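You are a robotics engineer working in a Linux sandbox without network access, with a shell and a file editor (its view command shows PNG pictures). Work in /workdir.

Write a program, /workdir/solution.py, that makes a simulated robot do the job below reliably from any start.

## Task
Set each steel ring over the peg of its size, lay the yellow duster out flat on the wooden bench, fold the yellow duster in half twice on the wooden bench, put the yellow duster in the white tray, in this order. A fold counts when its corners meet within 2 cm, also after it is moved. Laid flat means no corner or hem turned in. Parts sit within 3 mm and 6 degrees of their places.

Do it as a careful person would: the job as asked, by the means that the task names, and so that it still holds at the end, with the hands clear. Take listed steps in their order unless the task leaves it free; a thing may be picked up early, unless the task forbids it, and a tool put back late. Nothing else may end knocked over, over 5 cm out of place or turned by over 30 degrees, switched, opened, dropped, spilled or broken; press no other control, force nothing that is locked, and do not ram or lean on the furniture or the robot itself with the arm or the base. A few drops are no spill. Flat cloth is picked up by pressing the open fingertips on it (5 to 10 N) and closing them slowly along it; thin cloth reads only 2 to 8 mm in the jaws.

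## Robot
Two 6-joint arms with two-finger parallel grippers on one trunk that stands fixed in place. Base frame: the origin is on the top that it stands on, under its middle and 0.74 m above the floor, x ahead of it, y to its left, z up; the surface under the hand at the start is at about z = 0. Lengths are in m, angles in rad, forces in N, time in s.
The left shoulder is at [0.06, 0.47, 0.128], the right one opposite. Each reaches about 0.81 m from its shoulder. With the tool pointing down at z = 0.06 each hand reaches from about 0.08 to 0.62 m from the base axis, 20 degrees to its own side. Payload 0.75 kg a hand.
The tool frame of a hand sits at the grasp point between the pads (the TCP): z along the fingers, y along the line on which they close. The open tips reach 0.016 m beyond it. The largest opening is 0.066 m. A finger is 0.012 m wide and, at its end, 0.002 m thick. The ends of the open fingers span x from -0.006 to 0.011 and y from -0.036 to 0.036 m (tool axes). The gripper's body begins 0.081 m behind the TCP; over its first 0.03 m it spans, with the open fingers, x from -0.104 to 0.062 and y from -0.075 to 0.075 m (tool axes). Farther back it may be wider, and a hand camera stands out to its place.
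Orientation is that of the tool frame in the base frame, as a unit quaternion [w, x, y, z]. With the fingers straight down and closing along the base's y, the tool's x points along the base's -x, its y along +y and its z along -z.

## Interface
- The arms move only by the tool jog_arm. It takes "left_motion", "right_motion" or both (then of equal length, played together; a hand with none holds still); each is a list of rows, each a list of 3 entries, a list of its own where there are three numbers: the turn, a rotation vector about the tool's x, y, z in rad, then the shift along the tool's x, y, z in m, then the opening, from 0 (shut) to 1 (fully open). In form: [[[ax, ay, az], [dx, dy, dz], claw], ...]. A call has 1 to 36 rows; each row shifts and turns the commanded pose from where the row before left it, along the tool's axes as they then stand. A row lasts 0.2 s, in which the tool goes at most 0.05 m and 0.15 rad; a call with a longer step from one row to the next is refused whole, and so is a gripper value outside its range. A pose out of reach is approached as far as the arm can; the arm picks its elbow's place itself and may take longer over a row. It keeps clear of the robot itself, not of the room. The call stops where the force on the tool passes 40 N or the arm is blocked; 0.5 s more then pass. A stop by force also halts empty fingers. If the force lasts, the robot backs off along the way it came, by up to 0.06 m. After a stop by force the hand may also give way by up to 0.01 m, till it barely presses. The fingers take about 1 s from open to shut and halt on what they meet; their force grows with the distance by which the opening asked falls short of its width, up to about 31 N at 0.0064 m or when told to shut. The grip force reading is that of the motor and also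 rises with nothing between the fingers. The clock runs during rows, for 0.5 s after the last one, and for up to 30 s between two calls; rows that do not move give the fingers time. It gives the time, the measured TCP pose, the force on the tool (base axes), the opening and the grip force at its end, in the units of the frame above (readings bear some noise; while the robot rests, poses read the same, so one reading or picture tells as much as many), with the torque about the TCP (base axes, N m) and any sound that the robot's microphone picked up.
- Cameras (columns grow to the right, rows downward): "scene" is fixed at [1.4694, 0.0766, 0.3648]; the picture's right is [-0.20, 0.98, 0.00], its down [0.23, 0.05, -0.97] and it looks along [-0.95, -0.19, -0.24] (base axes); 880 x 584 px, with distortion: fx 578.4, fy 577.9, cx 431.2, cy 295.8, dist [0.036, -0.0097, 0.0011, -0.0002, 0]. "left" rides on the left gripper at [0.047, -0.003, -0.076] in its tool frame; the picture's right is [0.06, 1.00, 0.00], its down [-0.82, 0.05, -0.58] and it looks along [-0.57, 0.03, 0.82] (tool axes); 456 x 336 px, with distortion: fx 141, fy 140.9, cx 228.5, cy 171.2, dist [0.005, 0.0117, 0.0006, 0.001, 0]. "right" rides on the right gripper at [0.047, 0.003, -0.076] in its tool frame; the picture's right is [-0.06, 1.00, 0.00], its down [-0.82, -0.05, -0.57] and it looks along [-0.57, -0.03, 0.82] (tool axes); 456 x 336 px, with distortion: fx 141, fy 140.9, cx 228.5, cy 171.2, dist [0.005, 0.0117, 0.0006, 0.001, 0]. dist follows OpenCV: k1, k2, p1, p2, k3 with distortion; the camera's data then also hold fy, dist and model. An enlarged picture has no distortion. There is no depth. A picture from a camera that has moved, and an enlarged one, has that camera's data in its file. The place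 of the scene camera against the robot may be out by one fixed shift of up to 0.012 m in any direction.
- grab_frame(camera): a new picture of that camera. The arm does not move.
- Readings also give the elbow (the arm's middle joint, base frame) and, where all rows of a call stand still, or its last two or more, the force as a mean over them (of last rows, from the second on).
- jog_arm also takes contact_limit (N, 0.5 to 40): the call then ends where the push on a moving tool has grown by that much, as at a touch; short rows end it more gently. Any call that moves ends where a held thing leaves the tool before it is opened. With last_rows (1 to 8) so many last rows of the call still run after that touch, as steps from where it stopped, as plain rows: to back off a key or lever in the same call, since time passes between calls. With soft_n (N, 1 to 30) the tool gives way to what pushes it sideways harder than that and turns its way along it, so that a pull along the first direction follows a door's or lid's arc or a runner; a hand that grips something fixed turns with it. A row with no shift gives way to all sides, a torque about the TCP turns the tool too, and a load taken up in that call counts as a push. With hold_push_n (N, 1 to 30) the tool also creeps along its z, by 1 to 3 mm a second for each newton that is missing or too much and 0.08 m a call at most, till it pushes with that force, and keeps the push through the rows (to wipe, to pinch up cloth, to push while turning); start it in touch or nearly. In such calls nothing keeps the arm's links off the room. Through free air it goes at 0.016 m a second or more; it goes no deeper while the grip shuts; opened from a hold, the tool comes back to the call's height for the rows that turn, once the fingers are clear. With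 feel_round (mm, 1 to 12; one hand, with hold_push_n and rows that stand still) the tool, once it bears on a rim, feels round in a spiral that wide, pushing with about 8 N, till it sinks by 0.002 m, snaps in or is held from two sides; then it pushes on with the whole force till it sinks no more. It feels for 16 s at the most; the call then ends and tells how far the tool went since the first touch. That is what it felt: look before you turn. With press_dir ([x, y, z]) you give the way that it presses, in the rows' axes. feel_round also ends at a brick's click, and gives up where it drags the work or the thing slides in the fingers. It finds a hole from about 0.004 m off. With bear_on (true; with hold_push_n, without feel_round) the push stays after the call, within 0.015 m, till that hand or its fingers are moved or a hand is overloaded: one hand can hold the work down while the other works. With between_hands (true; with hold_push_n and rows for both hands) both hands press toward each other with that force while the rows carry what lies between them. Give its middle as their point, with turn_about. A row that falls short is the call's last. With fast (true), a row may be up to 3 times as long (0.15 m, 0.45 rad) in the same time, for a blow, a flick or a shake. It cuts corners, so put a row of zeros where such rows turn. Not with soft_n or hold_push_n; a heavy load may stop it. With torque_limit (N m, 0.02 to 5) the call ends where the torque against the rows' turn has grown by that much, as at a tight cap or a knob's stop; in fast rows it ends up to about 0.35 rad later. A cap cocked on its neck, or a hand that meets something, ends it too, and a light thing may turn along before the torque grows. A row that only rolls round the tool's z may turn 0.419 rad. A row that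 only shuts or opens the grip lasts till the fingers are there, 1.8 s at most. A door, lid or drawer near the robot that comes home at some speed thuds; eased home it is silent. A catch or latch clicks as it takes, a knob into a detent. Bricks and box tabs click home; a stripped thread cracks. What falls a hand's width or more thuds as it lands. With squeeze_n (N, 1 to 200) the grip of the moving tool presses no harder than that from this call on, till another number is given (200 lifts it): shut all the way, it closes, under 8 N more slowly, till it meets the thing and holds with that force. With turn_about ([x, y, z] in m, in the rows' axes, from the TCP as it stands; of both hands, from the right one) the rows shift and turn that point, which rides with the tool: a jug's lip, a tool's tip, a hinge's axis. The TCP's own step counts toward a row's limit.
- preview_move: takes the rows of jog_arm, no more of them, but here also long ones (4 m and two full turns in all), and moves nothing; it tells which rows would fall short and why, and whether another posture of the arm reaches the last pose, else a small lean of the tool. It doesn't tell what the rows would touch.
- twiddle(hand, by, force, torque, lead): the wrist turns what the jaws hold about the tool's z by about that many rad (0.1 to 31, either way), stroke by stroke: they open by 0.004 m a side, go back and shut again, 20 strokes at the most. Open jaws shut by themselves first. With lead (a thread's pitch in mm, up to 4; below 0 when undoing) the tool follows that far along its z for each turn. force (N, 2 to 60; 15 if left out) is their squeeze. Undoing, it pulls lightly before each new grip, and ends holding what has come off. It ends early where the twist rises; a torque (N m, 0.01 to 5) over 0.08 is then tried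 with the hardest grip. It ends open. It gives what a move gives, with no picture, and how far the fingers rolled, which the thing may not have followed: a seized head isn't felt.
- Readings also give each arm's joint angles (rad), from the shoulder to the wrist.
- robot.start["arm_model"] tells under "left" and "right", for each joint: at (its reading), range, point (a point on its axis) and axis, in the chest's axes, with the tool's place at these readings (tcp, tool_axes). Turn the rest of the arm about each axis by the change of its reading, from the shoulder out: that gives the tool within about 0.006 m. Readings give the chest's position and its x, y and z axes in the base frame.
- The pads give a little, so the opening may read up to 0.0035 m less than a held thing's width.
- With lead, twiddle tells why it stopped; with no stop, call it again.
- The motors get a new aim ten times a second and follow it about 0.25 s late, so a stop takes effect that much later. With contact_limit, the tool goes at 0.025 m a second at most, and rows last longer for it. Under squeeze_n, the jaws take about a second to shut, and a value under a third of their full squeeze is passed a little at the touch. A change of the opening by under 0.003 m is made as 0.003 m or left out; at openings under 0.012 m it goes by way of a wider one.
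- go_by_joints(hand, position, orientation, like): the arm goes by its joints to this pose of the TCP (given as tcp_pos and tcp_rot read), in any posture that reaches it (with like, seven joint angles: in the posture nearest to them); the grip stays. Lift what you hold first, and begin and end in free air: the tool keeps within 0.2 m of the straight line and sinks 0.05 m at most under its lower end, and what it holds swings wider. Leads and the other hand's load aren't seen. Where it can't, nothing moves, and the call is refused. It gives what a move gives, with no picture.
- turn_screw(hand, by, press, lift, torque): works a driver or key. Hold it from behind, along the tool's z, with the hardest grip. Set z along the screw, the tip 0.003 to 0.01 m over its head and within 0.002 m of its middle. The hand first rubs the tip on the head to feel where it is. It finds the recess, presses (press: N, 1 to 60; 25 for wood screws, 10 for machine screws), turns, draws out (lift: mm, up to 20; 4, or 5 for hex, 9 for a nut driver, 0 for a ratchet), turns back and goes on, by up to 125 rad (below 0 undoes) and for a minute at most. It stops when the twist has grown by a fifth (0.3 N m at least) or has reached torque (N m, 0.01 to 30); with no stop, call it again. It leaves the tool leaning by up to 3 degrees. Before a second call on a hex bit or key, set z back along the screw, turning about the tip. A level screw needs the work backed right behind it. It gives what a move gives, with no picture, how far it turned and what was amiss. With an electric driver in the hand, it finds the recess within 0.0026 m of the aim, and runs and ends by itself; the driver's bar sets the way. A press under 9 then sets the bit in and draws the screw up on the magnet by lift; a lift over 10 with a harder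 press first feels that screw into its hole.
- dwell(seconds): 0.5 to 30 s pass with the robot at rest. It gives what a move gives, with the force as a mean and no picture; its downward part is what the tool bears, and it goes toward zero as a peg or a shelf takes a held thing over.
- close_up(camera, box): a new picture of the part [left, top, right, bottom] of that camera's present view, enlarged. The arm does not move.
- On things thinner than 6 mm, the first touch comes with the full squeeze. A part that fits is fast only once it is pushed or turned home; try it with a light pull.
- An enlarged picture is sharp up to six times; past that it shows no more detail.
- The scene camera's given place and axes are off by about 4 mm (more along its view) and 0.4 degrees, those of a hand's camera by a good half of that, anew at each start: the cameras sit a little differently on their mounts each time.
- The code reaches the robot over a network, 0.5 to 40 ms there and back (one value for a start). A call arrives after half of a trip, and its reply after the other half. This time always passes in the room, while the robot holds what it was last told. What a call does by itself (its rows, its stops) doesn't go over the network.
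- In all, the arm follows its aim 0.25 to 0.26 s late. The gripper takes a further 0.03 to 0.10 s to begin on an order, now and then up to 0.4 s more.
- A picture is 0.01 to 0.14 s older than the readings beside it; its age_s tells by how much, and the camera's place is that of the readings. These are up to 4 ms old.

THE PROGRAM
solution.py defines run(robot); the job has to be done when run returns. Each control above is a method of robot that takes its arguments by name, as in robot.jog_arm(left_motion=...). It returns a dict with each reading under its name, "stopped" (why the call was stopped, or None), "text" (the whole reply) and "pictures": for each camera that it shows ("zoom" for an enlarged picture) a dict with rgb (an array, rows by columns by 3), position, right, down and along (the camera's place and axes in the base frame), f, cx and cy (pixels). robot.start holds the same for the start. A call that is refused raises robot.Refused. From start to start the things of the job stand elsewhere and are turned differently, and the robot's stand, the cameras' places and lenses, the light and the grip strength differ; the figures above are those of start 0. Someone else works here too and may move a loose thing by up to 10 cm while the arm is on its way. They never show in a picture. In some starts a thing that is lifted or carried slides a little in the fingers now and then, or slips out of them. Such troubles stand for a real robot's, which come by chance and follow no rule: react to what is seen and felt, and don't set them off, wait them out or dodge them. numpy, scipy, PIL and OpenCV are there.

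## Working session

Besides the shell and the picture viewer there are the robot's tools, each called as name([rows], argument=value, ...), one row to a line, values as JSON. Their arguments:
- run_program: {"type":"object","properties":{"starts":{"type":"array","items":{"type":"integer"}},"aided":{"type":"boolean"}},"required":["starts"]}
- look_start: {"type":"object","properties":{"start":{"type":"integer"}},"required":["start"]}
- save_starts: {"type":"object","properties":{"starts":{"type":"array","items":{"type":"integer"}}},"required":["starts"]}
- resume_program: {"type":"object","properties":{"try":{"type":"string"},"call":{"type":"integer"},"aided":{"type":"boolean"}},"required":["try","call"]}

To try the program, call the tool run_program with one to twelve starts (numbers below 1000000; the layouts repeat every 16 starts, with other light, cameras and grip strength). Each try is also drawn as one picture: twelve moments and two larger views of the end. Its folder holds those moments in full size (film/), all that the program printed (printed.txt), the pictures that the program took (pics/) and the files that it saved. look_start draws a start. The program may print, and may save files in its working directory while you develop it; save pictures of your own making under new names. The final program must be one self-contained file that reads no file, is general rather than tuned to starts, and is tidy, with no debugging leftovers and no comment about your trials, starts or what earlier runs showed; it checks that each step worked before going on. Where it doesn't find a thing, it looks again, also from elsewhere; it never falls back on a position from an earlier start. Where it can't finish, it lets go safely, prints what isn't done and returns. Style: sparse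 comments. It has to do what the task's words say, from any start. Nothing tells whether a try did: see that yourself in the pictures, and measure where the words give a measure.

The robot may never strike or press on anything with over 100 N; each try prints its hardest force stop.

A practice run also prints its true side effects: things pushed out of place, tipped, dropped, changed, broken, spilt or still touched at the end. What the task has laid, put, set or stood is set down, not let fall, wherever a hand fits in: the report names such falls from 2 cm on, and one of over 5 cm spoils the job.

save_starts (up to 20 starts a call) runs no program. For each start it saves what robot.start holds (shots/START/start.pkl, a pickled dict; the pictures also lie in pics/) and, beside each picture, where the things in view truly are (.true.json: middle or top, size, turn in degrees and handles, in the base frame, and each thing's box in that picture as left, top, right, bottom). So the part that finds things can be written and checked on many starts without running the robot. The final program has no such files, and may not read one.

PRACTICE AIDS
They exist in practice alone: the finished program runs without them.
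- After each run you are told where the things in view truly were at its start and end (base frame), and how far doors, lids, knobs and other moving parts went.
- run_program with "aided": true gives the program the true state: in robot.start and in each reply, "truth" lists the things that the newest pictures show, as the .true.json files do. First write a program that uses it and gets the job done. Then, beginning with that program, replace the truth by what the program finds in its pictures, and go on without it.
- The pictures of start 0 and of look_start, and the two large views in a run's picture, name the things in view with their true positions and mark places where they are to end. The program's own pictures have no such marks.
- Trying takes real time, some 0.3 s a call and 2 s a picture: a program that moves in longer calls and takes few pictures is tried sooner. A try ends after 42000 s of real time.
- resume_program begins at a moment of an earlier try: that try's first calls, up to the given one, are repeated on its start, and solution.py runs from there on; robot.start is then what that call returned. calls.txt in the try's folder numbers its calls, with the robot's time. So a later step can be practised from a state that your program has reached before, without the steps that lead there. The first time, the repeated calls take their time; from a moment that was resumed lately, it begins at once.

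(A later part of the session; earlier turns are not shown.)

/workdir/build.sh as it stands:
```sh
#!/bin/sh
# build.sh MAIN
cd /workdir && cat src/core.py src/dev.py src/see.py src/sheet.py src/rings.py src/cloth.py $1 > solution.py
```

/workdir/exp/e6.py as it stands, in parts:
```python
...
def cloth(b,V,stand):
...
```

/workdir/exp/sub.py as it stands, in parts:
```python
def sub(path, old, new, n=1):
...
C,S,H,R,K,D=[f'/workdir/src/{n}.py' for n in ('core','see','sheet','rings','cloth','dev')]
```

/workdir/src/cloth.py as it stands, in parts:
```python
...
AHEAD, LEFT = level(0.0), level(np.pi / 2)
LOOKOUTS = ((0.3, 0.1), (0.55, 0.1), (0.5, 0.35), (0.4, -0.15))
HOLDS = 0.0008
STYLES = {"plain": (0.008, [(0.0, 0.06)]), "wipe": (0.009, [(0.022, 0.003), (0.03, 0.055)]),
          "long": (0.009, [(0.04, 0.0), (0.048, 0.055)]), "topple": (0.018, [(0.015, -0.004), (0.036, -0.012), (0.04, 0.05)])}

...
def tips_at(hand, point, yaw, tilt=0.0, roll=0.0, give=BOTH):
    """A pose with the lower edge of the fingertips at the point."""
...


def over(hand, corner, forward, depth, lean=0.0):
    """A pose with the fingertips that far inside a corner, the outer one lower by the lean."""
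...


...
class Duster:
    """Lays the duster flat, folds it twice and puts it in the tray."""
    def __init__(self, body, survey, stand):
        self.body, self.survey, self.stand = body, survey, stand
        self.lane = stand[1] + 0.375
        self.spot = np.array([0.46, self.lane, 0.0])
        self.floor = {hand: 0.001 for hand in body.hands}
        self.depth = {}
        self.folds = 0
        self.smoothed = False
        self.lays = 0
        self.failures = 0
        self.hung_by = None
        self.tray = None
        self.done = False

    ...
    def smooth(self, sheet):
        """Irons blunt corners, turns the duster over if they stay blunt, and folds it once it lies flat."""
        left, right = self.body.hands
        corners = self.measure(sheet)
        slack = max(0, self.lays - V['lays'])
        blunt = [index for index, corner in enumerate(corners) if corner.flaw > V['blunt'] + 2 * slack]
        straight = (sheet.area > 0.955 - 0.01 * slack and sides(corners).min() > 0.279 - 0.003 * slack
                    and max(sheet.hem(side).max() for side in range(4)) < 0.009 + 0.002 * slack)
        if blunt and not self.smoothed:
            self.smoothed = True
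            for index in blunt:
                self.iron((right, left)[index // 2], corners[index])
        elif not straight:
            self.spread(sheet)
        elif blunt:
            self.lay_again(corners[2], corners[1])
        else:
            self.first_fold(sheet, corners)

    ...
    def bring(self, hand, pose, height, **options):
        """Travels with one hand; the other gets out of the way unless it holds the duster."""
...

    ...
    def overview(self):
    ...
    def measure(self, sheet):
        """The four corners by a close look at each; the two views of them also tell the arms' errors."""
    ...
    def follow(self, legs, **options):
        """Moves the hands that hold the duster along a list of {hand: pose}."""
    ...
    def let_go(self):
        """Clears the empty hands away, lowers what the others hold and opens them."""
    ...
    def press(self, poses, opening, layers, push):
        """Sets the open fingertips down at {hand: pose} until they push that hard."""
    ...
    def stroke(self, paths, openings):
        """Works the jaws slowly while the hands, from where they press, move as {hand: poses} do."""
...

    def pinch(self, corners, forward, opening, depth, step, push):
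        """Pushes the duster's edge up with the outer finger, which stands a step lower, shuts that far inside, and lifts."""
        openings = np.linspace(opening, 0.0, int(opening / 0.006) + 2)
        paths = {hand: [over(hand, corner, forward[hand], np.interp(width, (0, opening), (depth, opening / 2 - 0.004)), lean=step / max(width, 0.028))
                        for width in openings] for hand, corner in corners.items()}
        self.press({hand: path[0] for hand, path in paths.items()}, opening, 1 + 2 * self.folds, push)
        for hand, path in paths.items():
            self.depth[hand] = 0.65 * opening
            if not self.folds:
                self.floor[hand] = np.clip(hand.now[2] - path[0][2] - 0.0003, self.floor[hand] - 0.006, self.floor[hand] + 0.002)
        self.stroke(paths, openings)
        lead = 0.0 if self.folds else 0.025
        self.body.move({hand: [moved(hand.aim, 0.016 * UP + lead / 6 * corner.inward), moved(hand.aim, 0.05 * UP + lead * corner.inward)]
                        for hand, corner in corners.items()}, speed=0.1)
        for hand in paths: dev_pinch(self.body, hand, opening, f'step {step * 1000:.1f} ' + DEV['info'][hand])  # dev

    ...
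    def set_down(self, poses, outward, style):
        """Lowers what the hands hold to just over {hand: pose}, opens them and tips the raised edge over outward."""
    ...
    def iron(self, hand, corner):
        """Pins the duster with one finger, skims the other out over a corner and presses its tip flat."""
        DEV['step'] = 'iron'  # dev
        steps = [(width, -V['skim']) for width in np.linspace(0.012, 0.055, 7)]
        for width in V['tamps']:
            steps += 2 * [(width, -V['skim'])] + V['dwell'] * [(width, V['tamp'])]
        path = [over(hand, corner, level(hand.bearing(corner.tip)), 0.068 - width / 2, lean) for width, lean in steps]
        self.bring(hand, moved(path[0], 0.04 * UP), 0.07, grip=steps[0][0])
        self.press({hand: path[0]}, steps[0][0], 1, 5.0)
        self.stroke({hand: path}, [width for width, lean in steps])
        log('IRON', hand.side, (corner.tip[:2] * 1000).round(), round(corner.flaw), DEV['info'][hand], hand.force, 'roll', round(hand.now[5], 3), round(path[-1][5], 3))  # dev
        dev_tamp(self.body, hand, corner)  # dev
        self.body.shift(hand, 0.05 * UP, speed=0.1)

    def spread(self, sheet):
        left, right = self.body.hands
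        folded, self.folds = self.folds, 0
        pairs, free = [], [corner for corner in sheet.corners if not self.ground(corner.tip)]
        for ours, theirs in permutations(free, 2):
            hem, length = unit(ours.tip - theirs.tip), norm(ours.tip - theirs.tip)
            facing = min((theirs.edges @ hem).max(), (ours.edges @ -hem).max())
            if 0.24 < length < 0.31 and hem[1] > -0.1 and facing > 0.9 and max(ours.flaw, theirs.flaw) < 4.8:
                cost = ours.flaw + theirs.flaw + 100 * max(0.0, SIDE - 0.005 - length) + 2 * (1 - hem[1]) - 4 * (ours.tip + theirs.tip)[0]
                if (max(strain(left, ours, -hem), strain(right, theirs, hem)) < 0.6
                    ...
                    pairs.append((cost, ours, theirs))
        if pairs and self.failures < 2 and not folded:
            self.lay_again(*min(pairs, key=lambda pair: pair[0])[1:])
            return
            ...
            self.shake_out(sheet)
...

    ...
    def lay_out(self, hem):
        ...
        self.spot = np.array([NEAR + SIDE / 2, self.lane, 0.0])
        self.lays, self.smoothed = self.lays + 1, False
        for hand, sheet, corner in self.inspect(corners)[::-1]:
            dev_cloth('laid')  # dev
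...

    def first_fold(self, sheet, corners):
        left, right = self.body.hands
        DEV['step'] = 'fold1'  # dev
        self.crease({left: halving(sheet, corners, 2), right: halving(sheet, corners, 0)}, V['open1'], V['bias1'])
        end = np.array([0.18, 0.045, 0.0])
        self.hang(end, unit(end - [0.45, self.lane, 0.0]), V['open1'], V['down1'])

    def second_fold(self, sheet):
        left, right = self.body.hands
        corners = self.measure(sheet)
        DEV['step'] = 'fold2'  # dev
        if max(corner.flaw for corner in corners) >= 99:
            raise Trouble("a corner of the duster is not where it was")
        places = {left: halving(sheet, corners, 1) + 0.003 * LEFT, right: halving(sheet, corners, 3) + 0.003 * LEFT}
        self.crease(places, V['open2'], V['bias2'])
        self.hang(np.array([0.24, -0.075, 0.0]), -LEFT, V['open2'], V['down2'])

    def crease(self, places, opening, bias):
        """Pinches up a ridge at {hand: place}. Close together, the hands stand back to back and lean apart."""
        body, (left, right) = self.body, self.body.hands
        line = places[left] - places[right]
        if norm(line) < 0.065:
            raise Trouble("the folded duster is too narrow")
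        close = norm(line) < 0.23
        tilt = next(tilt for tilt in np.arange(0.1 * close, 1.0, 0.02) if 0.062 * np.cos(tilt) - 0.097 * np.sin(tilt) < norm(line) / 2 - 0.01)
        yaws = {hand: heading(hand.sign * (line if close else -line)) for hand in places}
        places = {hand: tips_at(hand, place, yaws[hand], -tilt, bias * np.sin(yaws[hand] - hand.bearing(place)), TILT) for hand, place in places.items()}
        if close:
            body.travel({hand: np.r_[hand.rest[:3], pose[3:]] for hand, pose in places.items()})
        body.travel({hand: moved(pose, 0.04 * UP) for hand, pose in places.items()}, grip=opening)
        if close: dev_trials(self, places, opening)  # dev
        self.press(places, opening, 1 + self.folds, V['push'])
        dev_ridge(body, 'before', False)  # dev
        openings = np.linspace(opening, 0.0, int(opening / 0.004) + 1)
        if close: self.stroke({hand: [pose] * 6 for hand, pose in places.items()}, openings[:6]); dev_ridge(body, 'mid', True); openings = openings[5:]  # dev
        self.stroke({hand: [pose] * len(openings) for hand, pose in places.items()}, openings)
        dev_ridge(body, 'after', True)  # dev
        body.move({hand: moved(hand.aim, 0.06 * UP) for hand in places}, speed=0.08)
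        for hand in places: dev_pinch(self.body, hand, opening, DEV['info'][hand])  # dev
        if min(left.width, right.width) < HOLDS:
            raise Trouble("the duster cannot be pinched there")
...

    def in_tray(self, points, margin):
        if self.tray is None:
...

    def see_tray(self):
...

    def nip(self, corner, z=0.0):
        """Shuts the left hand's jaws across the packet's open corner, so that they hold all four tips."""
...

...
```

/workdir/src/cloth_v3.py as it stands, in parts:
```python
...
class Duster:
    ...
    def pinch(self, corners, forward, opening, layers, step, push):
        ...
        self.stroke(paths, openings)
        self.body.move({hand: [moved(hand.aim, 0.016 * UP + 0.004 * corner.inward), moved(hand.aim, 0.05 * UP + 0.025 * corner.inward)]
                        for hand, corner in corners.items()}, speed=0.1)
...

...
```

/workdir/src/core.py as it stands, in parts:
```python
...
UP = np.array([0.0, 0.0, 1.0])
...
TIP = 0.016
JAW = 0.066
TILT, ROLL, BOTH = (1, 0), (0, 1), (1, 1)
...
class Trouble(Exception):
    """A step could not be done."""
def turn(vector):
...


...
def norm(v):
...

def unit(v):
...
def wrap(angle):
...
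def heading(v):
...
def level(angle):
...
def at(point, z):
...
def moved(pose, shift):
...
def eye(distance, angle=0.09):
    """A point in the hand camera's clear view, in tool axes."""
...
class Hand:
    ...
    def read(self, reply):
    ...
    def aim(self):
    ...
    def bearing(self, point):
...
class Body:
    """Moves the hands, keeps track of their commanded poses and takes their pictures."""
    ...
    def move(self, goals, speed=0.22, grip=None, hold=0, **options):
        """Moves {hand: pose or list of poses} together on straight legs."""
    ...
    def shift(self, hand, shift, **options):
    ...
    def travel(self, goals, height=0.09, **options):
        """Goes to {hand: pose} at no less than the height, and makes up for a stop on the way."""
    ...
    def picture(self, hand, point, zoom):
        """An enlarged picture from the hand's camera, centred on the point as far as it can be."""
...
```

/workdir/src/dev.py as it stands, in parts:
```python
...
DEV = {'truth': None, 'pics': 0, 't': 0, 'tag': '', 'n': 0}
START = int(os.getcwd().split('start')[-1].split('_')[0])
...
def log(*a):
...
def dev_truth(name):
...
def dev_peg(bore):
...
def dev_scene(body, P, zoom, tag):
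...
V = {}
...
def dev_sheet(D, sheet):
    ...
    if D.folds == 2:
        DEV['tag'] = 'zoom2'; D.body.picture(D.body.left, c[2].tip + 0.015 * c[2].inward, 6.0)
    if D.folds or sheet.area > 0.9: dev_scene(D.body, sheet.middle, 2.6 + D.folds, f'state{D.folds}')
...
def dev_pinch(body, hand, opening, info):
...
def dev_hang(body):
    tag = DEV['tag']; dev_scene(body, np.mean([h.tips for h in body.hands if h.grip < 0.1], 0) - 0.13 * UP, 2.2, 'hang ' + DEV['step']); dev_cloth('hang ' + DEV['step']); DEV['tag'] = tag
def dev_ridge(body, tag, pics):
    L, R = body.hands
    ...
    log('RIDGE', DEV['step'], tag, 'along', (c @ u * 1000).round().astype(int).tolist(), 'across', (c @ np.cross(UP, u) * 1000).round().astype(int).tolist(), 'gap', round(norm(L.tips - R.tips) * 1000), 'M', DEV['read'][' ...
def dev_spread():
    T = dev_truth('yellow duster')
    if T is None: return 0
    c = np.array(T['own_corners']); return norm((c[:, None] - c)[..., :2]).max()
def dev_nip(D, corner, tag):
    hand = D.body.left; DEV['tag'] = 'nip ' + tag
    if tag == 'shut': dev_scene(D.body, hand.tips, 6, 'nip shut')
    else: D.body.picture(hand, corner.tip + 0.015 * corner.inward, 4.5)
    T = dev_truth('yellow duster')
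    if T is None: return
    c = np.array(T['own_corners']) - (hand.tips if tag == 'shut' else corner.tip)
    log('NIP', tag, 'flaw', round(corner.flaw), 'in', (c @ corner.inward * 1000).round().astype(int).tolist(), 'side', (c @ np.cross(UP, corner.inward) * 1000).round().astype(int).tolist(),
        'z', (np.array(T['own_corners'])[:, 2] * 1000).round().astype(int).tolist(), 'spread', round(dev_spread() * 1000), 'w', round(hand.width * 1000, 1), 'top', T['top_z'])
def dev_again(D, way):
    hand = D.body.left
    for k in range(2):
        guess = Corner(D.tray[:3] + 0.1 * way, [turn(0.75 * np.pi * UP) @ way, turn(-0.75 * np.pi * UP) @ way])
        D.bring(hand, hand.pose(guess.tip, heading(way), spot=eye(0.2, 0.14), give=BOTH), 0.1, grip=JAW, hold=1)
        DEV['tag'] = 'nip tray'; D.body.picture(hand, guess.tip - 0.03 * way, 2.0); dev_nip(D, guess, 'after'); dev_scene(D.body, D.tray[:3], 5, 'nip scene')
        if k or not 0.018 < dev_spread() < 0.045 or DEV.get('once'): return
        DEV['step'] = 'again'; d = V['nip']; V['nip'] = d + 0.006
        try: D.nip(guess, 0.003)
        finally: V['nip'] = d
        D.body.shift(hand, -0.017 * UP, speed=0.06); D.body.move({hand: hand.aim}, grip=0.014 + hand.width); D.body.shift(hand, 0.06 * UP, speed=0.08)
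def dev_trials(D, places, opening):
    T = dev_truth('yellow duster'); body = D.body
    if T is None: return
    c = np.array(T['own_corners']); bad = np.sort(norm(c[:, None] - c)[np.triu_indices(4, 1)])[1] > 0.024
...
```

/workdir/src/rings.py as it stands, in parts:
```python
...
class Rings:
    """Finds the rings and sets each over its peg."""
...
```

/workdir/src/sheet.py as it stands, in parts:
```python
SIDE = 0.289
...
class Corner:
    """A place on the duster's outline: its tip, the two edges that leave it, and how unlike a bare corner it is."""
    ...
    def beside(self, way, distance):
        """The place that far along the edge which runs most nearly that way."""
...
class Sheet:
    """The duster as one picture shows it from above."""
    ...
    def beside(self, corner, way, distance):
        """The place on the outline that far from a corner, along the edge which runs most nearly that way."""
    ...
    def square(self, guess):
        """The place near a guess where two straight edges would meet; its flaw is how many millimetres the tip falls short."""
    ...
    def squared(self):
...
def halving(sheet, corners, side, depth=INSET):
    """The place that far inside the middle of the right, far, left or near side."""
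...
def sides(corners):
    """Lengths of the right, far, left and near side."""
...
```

```bash
cd /workdir && cp src/cloth.py src/cloth_v6.py && cp src/dev.py src/dev_v6.py && cat exp/sub.py && cat > /tmp/e.py <<'E'
exec(open('/workdir/exp/sub.py').read())
K='/workdir/src/cloth.py'; D='/workdir/src/dev.py'
s=open(K).read()
a=s.index('    def first_fold(self'); b=s.index('    def in_tray(self')
s=s[:a]+'''    def first_fold(self, sheet, corners):
        """Pinches up a ridge across the middle, lifts it until both halves hang, and draws them down with the fold leading."""
        body, (left, right) = self.body, self.body.hands
        DEV['step'] = 'fold1'  # dev
        self.crease({left: halving(sheet, corners, 2), right: halving(sheet, corners, 0)})
        middle, half = at(left.tips + right.tips, 0.0) / 2, at(left.tips - right.tips, 0.0) / 2
        end, swing = np.array([0.41, max(0.1, self.lane - 0.02), 0.0]), np.pi / 2 - heading(half)
        length, yaws = (SIDE - RIDGE) / 2 + 0.009, {hand: hand.aim[3] for hand in body.hands}
        sags = dict.fromkeys(yaws, 0.0)

        def both(point, z, share=1.0):
            return {hand: hand.pose(at(point + hand.sign * turn(share * swing * UP) @ half, z + sags[hand] * (z > 0.02)),
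                                    yaw + share * swing, 0.0, TIP * UP, 0.01, give=ROLL) for hand, yaw in yaws.items()}

        self.follow([both(middle, length + 0.04, 0.0), both(end - 0.275 * AHEAD, length + 0.04)], speed=0.12, hold=2)
        dev_hang(self.body)  # dev
        sags = self.sags()
        self.follow([both(end - run * AHEAD, z) for run, z in ((0.265, length + 0.011), (0.2, length + 0.002), (0.125, length - 0.007),
                                                               (0.08, length - 0.028), (0.02, 0.042))], speed=0.12)
        self.set_down(both(end, 0.001), dict.fromkeys(yaws, AHEAD), V['down1'])
        self.folds, self.spot = 1, end - 0.07 * AHEAD

    def crease(self, places):
        """Pinches up a ridge between {hand: place}."""
        body, (left, right) = self.body, self.body.hands
        yaws = {hand: heading(hand.sign * (places[right] - places[left])) for hand in places}
        poses = {hand: tips_at(hand, place, yaws[hand], 0.0, 0.009 * np.sin(yaws[hand] - hand.bearing(place)), TILT) for hand, place in places.items()}
        body.travel({hand: moved(pose, 0.04 * UP) for hand, pose in poses.items()}, grip=RIDGE)
        self.press(poses, RIDGE, 1, 8.0)
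        self.stroke({hand: [pose] * 12 for hand, pose in poses.items()}, np.linspace(RIDGE, 0.0, 12))
        body.move({hand: moved(hand.aim, 0.06 * UP) for hand in poses}, speed=0.08)
        for hand in places: dev_pinch(self.body, hand, RIDGE, DEV['info'][hand])  # dev
        if min(left.width, right.width) < HOLDS:
            raise Trouble("the duster cannot be pinched there")

    def closely(self, guess, yaw, aside=0.0, z=0.0):
        """The sheet round a corner of the folded duster, and that corner, as the left hand sees them from close by."""
        hand, centre = self.body.left, guess.tip + 0.03 * guess.inward + aside * level(yaw)
        self.bring(hand, hand.pose(centre, yaw, spot=eye(0.2 + aside, 0.12), give=BOTH), 0.1, grip=JAW, hold=1)
        DEV['tag'] = f"take {DEV['step']}"  # dev
        sheet = Sheet(self.body.picture(hand, centre, 2.0), centre, 0.1 + aside, z + 0.002 + 0.0015 * self.folds)
        corner = sheet.square(guess)
        if corner is None:
            raise Trouble("a corner of the duster is not where it was")
        return sheet, corner

    def second_fold(self, sheet):
        """Takes the strip's left end by the middle of its hem and lays it on the right end, corner on corner."""
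        body, hand = self.body, self.body.left
        corners = self.measure(sheet)
        DEV['step'] = 'fold2'  # dev
        target, forward = corners[0], unit(corners[2].tip - corners[3].tip)
        close, corner = self.closely(corners[3], heading(forward), 0.03)
        place = close.beside(corner, forward, V['aside'])
        self.pinch({hand: place}, {hand: forward}, V['open2'], V['open2'] - 0.0045, V['step2'], 8.0)
        if hand.width < HOLDS:
            raise Trouble("the duster cannot be pinched there")
        start = hand.aim

        def landing():
            way = unit(target.tip - corner.tip)
            mirror = np.eye(3) - 2 * np.outer(way, way)
            hem = Corner(target.tip + mirror @ (place.tip - corner.tip), place.edges @ mirror)
            return over(hand, hem, forward, self.depth[hand]), -hem.inward

        def arc(*legs):
            poses = [(start + (landing()[0] - start) * share, z) for share, z in legs]
            self.follow([{hand: tips_at(hand, at(pose, z), pose[3])} for pose, z in poses], speed=0.14, hold=1)

        arc((0.12, 0.105), (0.37, 0.135), (0.6, 0.12))
        DEV['tag'] = 'mid back'; body.picture(hand, corner.tip + 0.03 * corner.inward, 1.5); dev_packet('mid'); DEV['tag'] = 'mid fold2'  # dev
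        centre = target.tip + 0.03 * target.inward
        seen = Sheet(body.picture(hand, centre, 1.8), centre, 0.09, 0.0035).square(target)
        log('TARGET', None if seen is None else (((seen.tip - target.tip) * 1000).round(1), round(seen.flaw)), 'place', ((place.tip - corner.tip) * 1000).round(1), 'tips', target.tip, corner.tip)  # dev
        target = seen or target
        arc(*V['arc'])
        pose, outward = landing()
        self.set_down({hand: moved(pose, 0.004 * UP)}, {hand: outward}, V['down2'])
        self.folds, self.smoothed, self.spot = 2, False, (corners[0].tip + corners[1].tip + corners[2].tip + corners[3].tip + 4 * (target.tip + 0.07 * forward)) / 8

'''+s[b:]
a=s.index('    def nip(self')
s=s[:a]+'''    def nip(self, guess, depth, z=0.0):
        """Shuts the left hand's jaws across a corner of the packet, so that they hold all its layers."""
        hand, yaw = self.body.left, heading(-guess.inward)
        corner = self.closely(guess, yaw, z=z)[1]
        pose = tips_at(hand, at(corner.tip + (corner.flaw / 1000 + depth) * corner.inward, z), yaw, give=TILT)
        self.press({hand: pose}, JAW, 5, 5.0)
        self.stroke({hand: [pose] * 15}, np.linspace(JAW, 0.0, 15))
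        dev_packet('shut', self.body, hand.tips, round(corner.flaw), DEV['info'][hand], 'w', round(hand.width * 1000, 1))  # dev
        return corner

    def stow(self, sheet):
        """Tows the packet by its closed corner along the bench and in over a corner of the tray."""
        hand = self.body.left
        dev_tidy(self, sheet)  # dev
        self.see_tray()
        DEV['step'] = 'stow'  # dev
        corner = self.nip(sheet.squared()[2], V['nip'])
        self.body.shift(hand, 0.022 * UP, speed=0.08)
        dev_pinch(self.body, hand, JAW, DEV['info'][hand]); dev_packet('up')  # dev
        if hand.width < HOLDS:
            raise Trouble("the duster cannot be pinched there")
        middle, point = self.tray[:3], at(hand.tips, 0.0)
        way = level(self.tray[3] + np.pi / 4 + np.pi / 2 * np.round((heading(middle - point) - self.tray[3] - np.pi / 4) / (np.pi / 2)))
        tail, legs = point + 0.12 * corner.inward, []
        while (run := (point - middle) @ way) < 0.055:
            axis = heading(point - tail)
            point = point + 0.02 * level(axis + np.clip(wrap(heading(middle + (run + 0.06) * way - point) - axis), -0.8, 0.8))
            tail = point + 0.12 * unit(tail - point)
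            z = np.interp(run, (-0.27, -0.21, -0.06, 0.05), (0.027, 0.052, 0.052, 0.028)) + self.floor[hand]
            legs.append({hand: tips_at(hand, at(point, z), heading(point - tail))})
        self.follow(legs[:-8], speed=0.11); dev_packet('tow', self.body, hand.tips); legs = legs[-8:]  # dev
        self.follow(legs, speed=0.11)
        self.set_down({hand: tips_at(hand, middle + 0.085 * way, heading(way))}, {hand: way}, 'plain')
        self.spot = middle
        dev_again(self, way)  # dev
'''
open(K,'w').write(s)
sub(K,'HOLDS = 0.0008\n','HOLDS = 0.0008\nRIDGE = 0.045\n')
sub(K,'''        lead = 0.0 if self.folds else 0.025
        self.body.move({hand: [moved(hand.aim, 0.016 * UP + lead / 6 * corner.inward), moved(hand.aim, 0.05 * UP + lead * corner.inward)]''',
'''        self.body.move({hand: [moved(hand.aim, 0.016 * UP + 0.004 * corner.inward), moved(hand.aim, 0.05 * UP + 0.025 * corner.inward)]''')
sub(K,"self.press({hand: path[0]}, steps[0][0], 1, 5.0)","self.press({hand: path[0]}, steps[0][0], 1 + 2 * self.folds, 5.0)")
sub(K,'''            if 0.24 < length < 0.31 and hem[1] > -0.1 and facing > 0.9 and max(ours.flaw, theirs.flaw) < 4.8:
''','''            again = self.held and sheet.area < 0.8 and max(norm(ours.tip - self.held[0]), norm(theirs.tip - self.held[1])) < 0.06
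            if 0.24 < length < 0.31 and hem[1] > -0.1 and facing > 0.9 and max(ours.flaw, theirs.flaw) < limit and not again:
''')
sub(K,'''        for ours, theirs in permutations(free, 2):
''','''        limit = 6.5 if self.held else 4.8
        for ours, theirs in permutations(free, 2):
''')
sub(K,'''        if pairs and self.failures < 2 and not folded:
''','''        self.held = None
        if pairs and self.failures < 2 and not folded:
''')
sub(K,"        self.hung_by = None\n        self.tray = None","        self.hung_by = None\n        self.held = None\n        self.tray = None")
sub(K,"        self.lays, self.smoothed = self.lays + 1, False\n","        self.lays, self.smoothed, self.held = self.lays + 1, False, (corners[left].tip, corners[right].tip)\n")
sub(K,"sides(corners).min() > 0.279 - 0.003 * slack","sides(corners).min() > 0.283 - 0.003 * slack")
sub(K,"self.folds, self.spot = 1, end - 0.07 * AHEAD","self.folds, self.held, self.spot = 1, None, end - 0.07 * AHEAD")
sub(K,"(corners[0].tip + corners[1].tip + corners[2].tip + corners[3].tip + 4 * (target.tip + 0.07 * forward)) / 8","target.tip + 0.1 * target.inward")
s=open(D).read()
a=s.index('def dev_ridge(')
s=s[:a]+'''def dev_spread():
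    T = dev_truth('yellow duster')
    if T is None: return 0
    c = np.array(T['own_corners']); return norm(c[:, None] - c).max()
def dev_packet(tag, body=None, point=None, *extra):
    if body is not None: dev_scene(body, point, 5, 'packet ' + tag)
    T = dev_truth('yellow duster')
    if T: log('PACKET', DEV['step'], tag, 'own', (np.array(T['own_corners']) * 1000).round().astype(int).tolist(), 'spread', round(dev_spread() * 1000), 'open', T['lies_open'], 'top', T['top_z'], *extra)
def dev_corner(D, guess, tag, z=0.0):
    hand = D.body.left; corner = D.closely(guess, hand.bearing(guess.tip), z=z)[1]
    DEV['tag'] = 'zoom ' + tag; D.body.picture(hand, corner.tip + 0.015 * corner.inward, 4.5)
    dev_packet(tag, D.body, corner.tip + 0.05 * corner.inward, 'tip', (corner.tip[:2] * 1000).round().tolist(), 'flaw', round(corner.flaw)); return corner
def dev_beak(D, corner, z=0.0):
    hand = D.body.left; DEV['step'] = 'beak'; D.nip(corner, V['beak'], z)
    D.body.shift(hand, 0.006 * UP, speed=0.06); D.body.move({hand: hand.aim}, grip=0.03); D.body.shift(hand, 0.06 * UP, speed=0.08)
    corner = dev_corner(D, corner, 'beaked', z); D.iron(hand, corner); return dev_corner(D, corner, 'ironed2', z)
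def dev_tidy(D, sheet):
    if D.smoothed: return
    D.smoothed = True; DEV['step'] = 'tidy'; corner = dev_corner(D, sheet.squared()[0], 'laid')
    D.iron(D.body.left, corner); corner = dev_corner(D, corner, 'ironed')
    if 0.017 < dev_spread() < 0.06: dev_beak(D, corner)
def dev_again(D, way):
    guess = Corner(D.tray[:3] - 0.095 * way, [turn(0.25 * np.pi * UP) @ way, turn(-0.25 * np.pi * UP) @ way])
    with suppress(Trouble):
        DEV['step'] = 'tray'; corner = dev_corner(D, guess, 'stowed', 0.003)
        if 0.017 < dev_spread() < 0.06: dev_beak(D, corner, 0.003)
'''
s=s.replace("D.body.picture(D.body.left, c[2].tip + 0.015 * c[2].inward, 6.0)","D.body.picture(D.body.left, c[0].tip + 0.015 * c[0].inward, 6.0)")
open(D,'w').write(s)
E
python3 /tmp/e.py && cat > exp/m1.py <<'E'

ORDER = [128, 129, 130, 131, 132, 133, 134, 135, 137, 138, 140, 141]
def variant(i):
    V.update(blunt=7.5, lays=2, skim=0.035, tamp=0.06, down0='topple', tamps=(0.058, 0.063), dwell=3, down1=('long', 'topple')[i // 3 % 2],
             aside=(0.06, 0.075)[i % 2], open2=(0.042, 0.048)[i // 6 % 2], step2=0.0018, down2=('wipe', 'topple', 'wipe')[i % 3],
             arc=(((0.8, 0.078), (0.91, 0.052)), ((0.82, 0.09), (0.97, 0.055)))[i // 2 % 2],
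             nip=(0.025, 0.035)[(i + i // 2) % 2], beak=(0.02, 0.026)[i % 2])
    log('V', V)
def run(robot):
    body = Body(robot); DEV['truth'] = robot.start.get('truth'); DEV['limit'] = 82 * 60; i = ORDER.index(START) if START in ORDER else 0
    rings = Rings(body)
    try:
        DEV['simlimit'] = 420
        try: rings.run()
        except Exception: log(traceback.format_exc()); print(traceback.format_exc()[-150:])
        DEV['simlimit'] = 1e9
        log('SEATED', rings.seated, DEV['t'], 'OFF', None if dev_peg(30) is None or rings.stand is None else rings.stand.place[:3] - dev_peg(30))
        duster = Duster(body, rings.survey, rings.stand.place if rings.stand else np.array([0.41, -0.3]))
        for cycle in range(5):
            variant(i + 13 * cycle); duster.done = False; duster.lays = 0
            if cycle:
                try: duster.spread(duster.overview())
                except Trouble as trouble: log('TROUBLE', trouble); duster.let_go()
            duster.run(); log('DONE', duster.done, DEV['t'])
            if time.time() - _T0 > 55 * 60 or DEV.get('once'): break
    except SystemExit: pass
    except Exception: log(traceback.format_exc()); print(traceback.format_exc()[-150:])
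E
sh build.sh exp/m1.py && cat exp/mock.py
```

```text
def sub(path, old, new, n=1):
    s=open(path).read(); assert s.count(old)==n,(path,old,s.count(old)); open(path,'w').write(s.replace(old,new))
def between(path, a, b, new):
    s=open(path).read(); i=s.index(a); j=s.index(b,i) if b else len(s); open(path,'w').write(s[:i]+new+s[j:])
C,S,H,R,K,D=[f'/workdir/src/{n}.py' for n in ('core','see','sheet','rings','cloth','dev')]
"""Kinematic stand-in with a crude renderer for smoke tests: python3 exp/mock.py START"""
import sys, os, pickle, json, numpy as np, importlib.util, cv2
from scipy.spatial.transform import Rotation as Rot
class Refused(Exception): pass
NM={'eight':8,'twelve':12,'sixteen':16,'twenty':20,'twenty-four':24,'thirty':30}
OD=dict(zip((30,24,20,16,12,8),(.0534,.0473,.0423,.0373,.0322,.0272))); PP=dict(zip((30,24,20,16,12,8),(0,.0611,.1167,.1673,.2128,.2533)))
class Robot:
    Refused=Refused
    def __init__(s,n):
        s.start=pickle.load(open(f'/workdir/shots/{n%16}/start.pkl','rb')); T={}
        for c in ('scene','left','right'):
            d=json.load(open(f'/workdir/shots/{n%16}/pics/000_{c}.true.json'))
            for t in (d if isinstance(d,list) else d.get('things',d)): T[t['name']]=t
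        T.setdefault('ring stand',dict(name='ring stand',centre=[.53,-.3,.02]))
        s.start['truth']=list(T.values()); s.t=0; s.calls=0; s.pics=0; s.T=T
        s.rings={NM[t['name'].split()[0]]:t for t in T.values() if 'setting ring' in t['name']}; s.sy=[t for t in T.values() if 'ring stand' in t['name']][0]['centre'][1]
        s.p={h:np.array(s.start[h+'_tcp_pos']) for h in('left','right')}; s.R={}; s.w={h:.066 for h in s.p}; s.held={}; s.m={}
        for h in s.p:
            w,x,y,z=s.start[h+'_tcp_rot']; R=s.R[h]=Rot.from_quat([x,y,z,w]).as_matrix(); c=s.start['pictures'][h]
            s.m[h]=((c['position']-s.p[h])@R,R.T@np.c_[c['right'],c['down'],c['along']])
        s.cloth=np.array([t for t in T.values() if 'yellow duster' in t['name']][0]['own_corners'])
        s.state=0; s.was={h:False for h in s.p}; s.tray=np.array(T.get('duster tray',dict(centre=[.595,s.sy+.65]))['centre'][:2])
        c=s.cloth.mean(0); s.cloth=c+np.array([[-.09,.04,0],[0,-.08,0],[.07,0,0],[.02,.09,0]])
    def cloth_step(s):
        shut={h:s.w[h]<.005 and h not in s.held for h in s.p}; L,R=[s.p[h]+.016*s.R[h][:,2] for h in s.p]; y=s.sy+.375; a=.1445; st=s.state
        opened=s.was['left'] and not shut['left']; s.was=shut; P=None
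        if st==0 and shut['left'] and L[1]>.36 and L[2]<.08: P=[L[:2],L[:2]+[-.06,-.3],L[:2]+[0,-.37],L[:2]+[.07,-.3]]
        elif st==1 and opened: P=[R[:2]-[0,.02],[.37,y+.01],L[:2]]
        elif st==2 and opened: P=[[.15,y-.1],[.36,y-a],[.36,y+a],[.18,y+.1]]
        elif st==3 and opened: P=[[.15,y-a],[.439,y-a],[.439,y+a],[.15,y+a]]
        elif st==4 and opened: P=[[.18,.045-a],[.325,.045-a],[.325,.045+a],[.18,.045+a]]
        elif st==5 and opened: P=[[.167,-.075],[.313,-.075],[.313,.06],[.167,.06]]
        elif st==6 and opened: P=s.tray+np.array([[-1,-1],[1,-1],[1,1],[-1,1]])*.072
        if P is not None: s.state+=1; s.cloth=np.c_[np.array(P),np.zeros(len(P))]
    def reply(s,**k):
        s.cloth_step()
        r={a:b for a,b in s.start.items() if a!='pictures'}; r.update(time=s.t,stopped=None,text='',pictures={})
        for h in s.p:
            q=Rot.from_matrix(s.R[h]).as_quat(); r[h+'_tcp_pos']=s.p[h].tolist(); r[h+'_tcp_rot']=[q[3],*q[:3]]; r[h+'_width']=max(s.w[h],OD[s.held[h][0]]-.001 if h in s.held else .0035)
            r[h+'_force']=[0,0,12. if s.p[h][2]<.0175 and not s.held else 0]
        r.update(k); s.calls+=1; return r
    def jog_arm(s,left_motion=None,right_motion=None,**o):
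        if left_motion and right_motion: assert len(left_motion)==len(right_motion)
        k=3 if o.get('fast') else 1; json.dumps([left_motion,right_motion,o])
        for h,m in (('left',left_motion),('right',right_motion)):
            if not m: continue
            assert 1<=len(m)<=36; n=len(m)
            for a,d,g in m:
                assert np.linalg.norm(d)<=.05*k and 0<=g<=1 and np.linalg.norm(a)<=.15*k,(a,d,g)
                s.p[h]=s.p[h]+s.R[h]@d; s.R[h]=s.R[h]@Rot.from_rotvec(a).as_matrix(); s.w[h]=g*.066
                w=s.p[h]-.2*s.R[h][:,2]-[.06,.47 if h=='left' else -.47,.128]
                if np.linalg.norm(w)>.607: print('FAR',h,s.p[h].round(3),np.linalg.norm(w).round(3),round(s.t,1))
                if h in s.held:
                    b,l=s.held[h]; c=s.p[h]+s.R[h]@l
                    if s.w[h]>OD[b]: del s.held[h]; c[2]=.0333 if c[2]>.025 else .007
                    s.rings[b]['centre']=c.tolist()
                else:
                    for b,t in s.rings.items():
                        l=(t['centre']-s.p[h])@s.R[h]
                        if s.w[h]<OD[b] and np.linalg.norm(l-[0,0,.01])<.012: s.held[h]=(b,l)
        s.t+=n*.2+.5; return s.reply()
    def go_by_joints(s,**k):
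        json.dumps(k); h=k["hand"]; w,x,y,z=k["orientation"]; s.p[h]=np.array(k["position"]); s.R[h]=Rot.from_quat([x,y,z,w]).as_matrix(); return s.reply()
    def dwell(s,seconds): s.t+=seconds; return s.reply()
    def close_up(s,camera,box):
        c=s.start['pictures'][camera]; H,W=c['rgb'].shape[:2]; assert 0<=box[0]<box[2]<=W and 0<=box[1]<box[3]<=H,box
        s.pics+=1
        if camera=='scene': return dict(pictures={'zoom':c},text='',stopped=None,truth=s.reply()['truth'])
        k=W/(box[2]-box[0]); f=c['f']*k; m=(np.array([c['cx'],c['cy']])-box[:2])*k; pos=s.p[camera]+s.R[camera]@s.m[camera][0]; R=s.R[camera]@s.m[camera][1]
        im=np.zeros((H,W,3),np.uint8); im[:]=(180,135,95); a=np.linspace(0,6.283,48); C=np.c_[np.cos(a),np.sin(a),0*a]
        def poly(P,col,hull=False):
            q=(np.array(P)-pos)@R
            if q[:,2].min()<.02:
                q=np.array([p for a,b in zip(q,np.roll(q,-1,0)) for p in ([a] if a[2]>=.02 else [])+([a+(b-a)*(.02-a[2])/(b[2]-a[2])] if (a[2]-.02)*(b[2]-.02)<0 else [])])
                if len(q)<3: return
            u=((f*q[:,:2]/q[:,2:]+m)*16).astype(np.int32); cv2.fillPoly(im,[cv2.convexHull(u) if hull else u],col,cv2.LINE_AA,4)
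        for x in np.arange(.365,.69,.033): poly([[x,s.sy-.035,.01],[x+.034,s.sy-.035,.01],[x+.034,s.sy+.195,.01],[x,s.sy+.195,.01]],(130,75,78)); poly([[x,s.sy-.03,.026],[x+.034,s.sy-.03,.026],[x+.034,s.sy+.03,.026],[x,s.sy+.03,.026]],(200,140,85))
        for q in np.ndindex(4,4): poly(np.c_[s.tray-.11+(np.array([[0,0],[1,0],[1,1],[0,1]])+q)*.055,[.022]*4],(230,228,225))
        poly(s.cloth*[1,1,0],(215,185,50),True)
        for b in OD: p=np.array([.41+PP[b],s.sy,0]); r=b/2000-.0005; poly(np.r_[p+C*r+[0,0,.0263],p+C*r+[0,0,.0415]],(70,70,72),True)
        for b,t in sorted(s.rings.items(),key=lambda x:x[1]['centre'][2]):
            p=np.array(t['centre'])+[0,0,.007]; poly(p+C*(OD[b]/2-.0004),(225,225,228)); poly(p+C*(b/2000+.0004),(90,70,60))
        im=np.clip(im+np.random.normal(0,2,im.shape),0,255).astype(np.uint8)
        return dict(text='',stopped=None,truth=s.reply()['truth'],pictures={'zoom':dict(rgb=im,position=pos.tolist(),right=R[:,0],down=R[:,1],along=R[:,2],f=f,cx=m[0],cy=m[1])})
if __name__=='__main__':
    import time
    for n in map(int,sys.argv[1:]):
        d=f'/tmp/mock/000_start{n}'; os.system(f'rm -rf {d}'); os.makedirs(d); os.chdir(d); t0=time.time()
        sp=importlib.util.spec_from_file_location('sol','/workdir/solution.py'); m=importlib.util.module_from_spec(sp); sp.loader.exec_module(m)
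        r=Robot(n); getattr(m,'DEV',{})['once']=1; m.run(r); print(n,'time',round(r.t),'calls',r.calls,'pics',r.pics,'cpu',round(time.time()-t0),'rings',len(r.rings),'cloth state',r.state)
```

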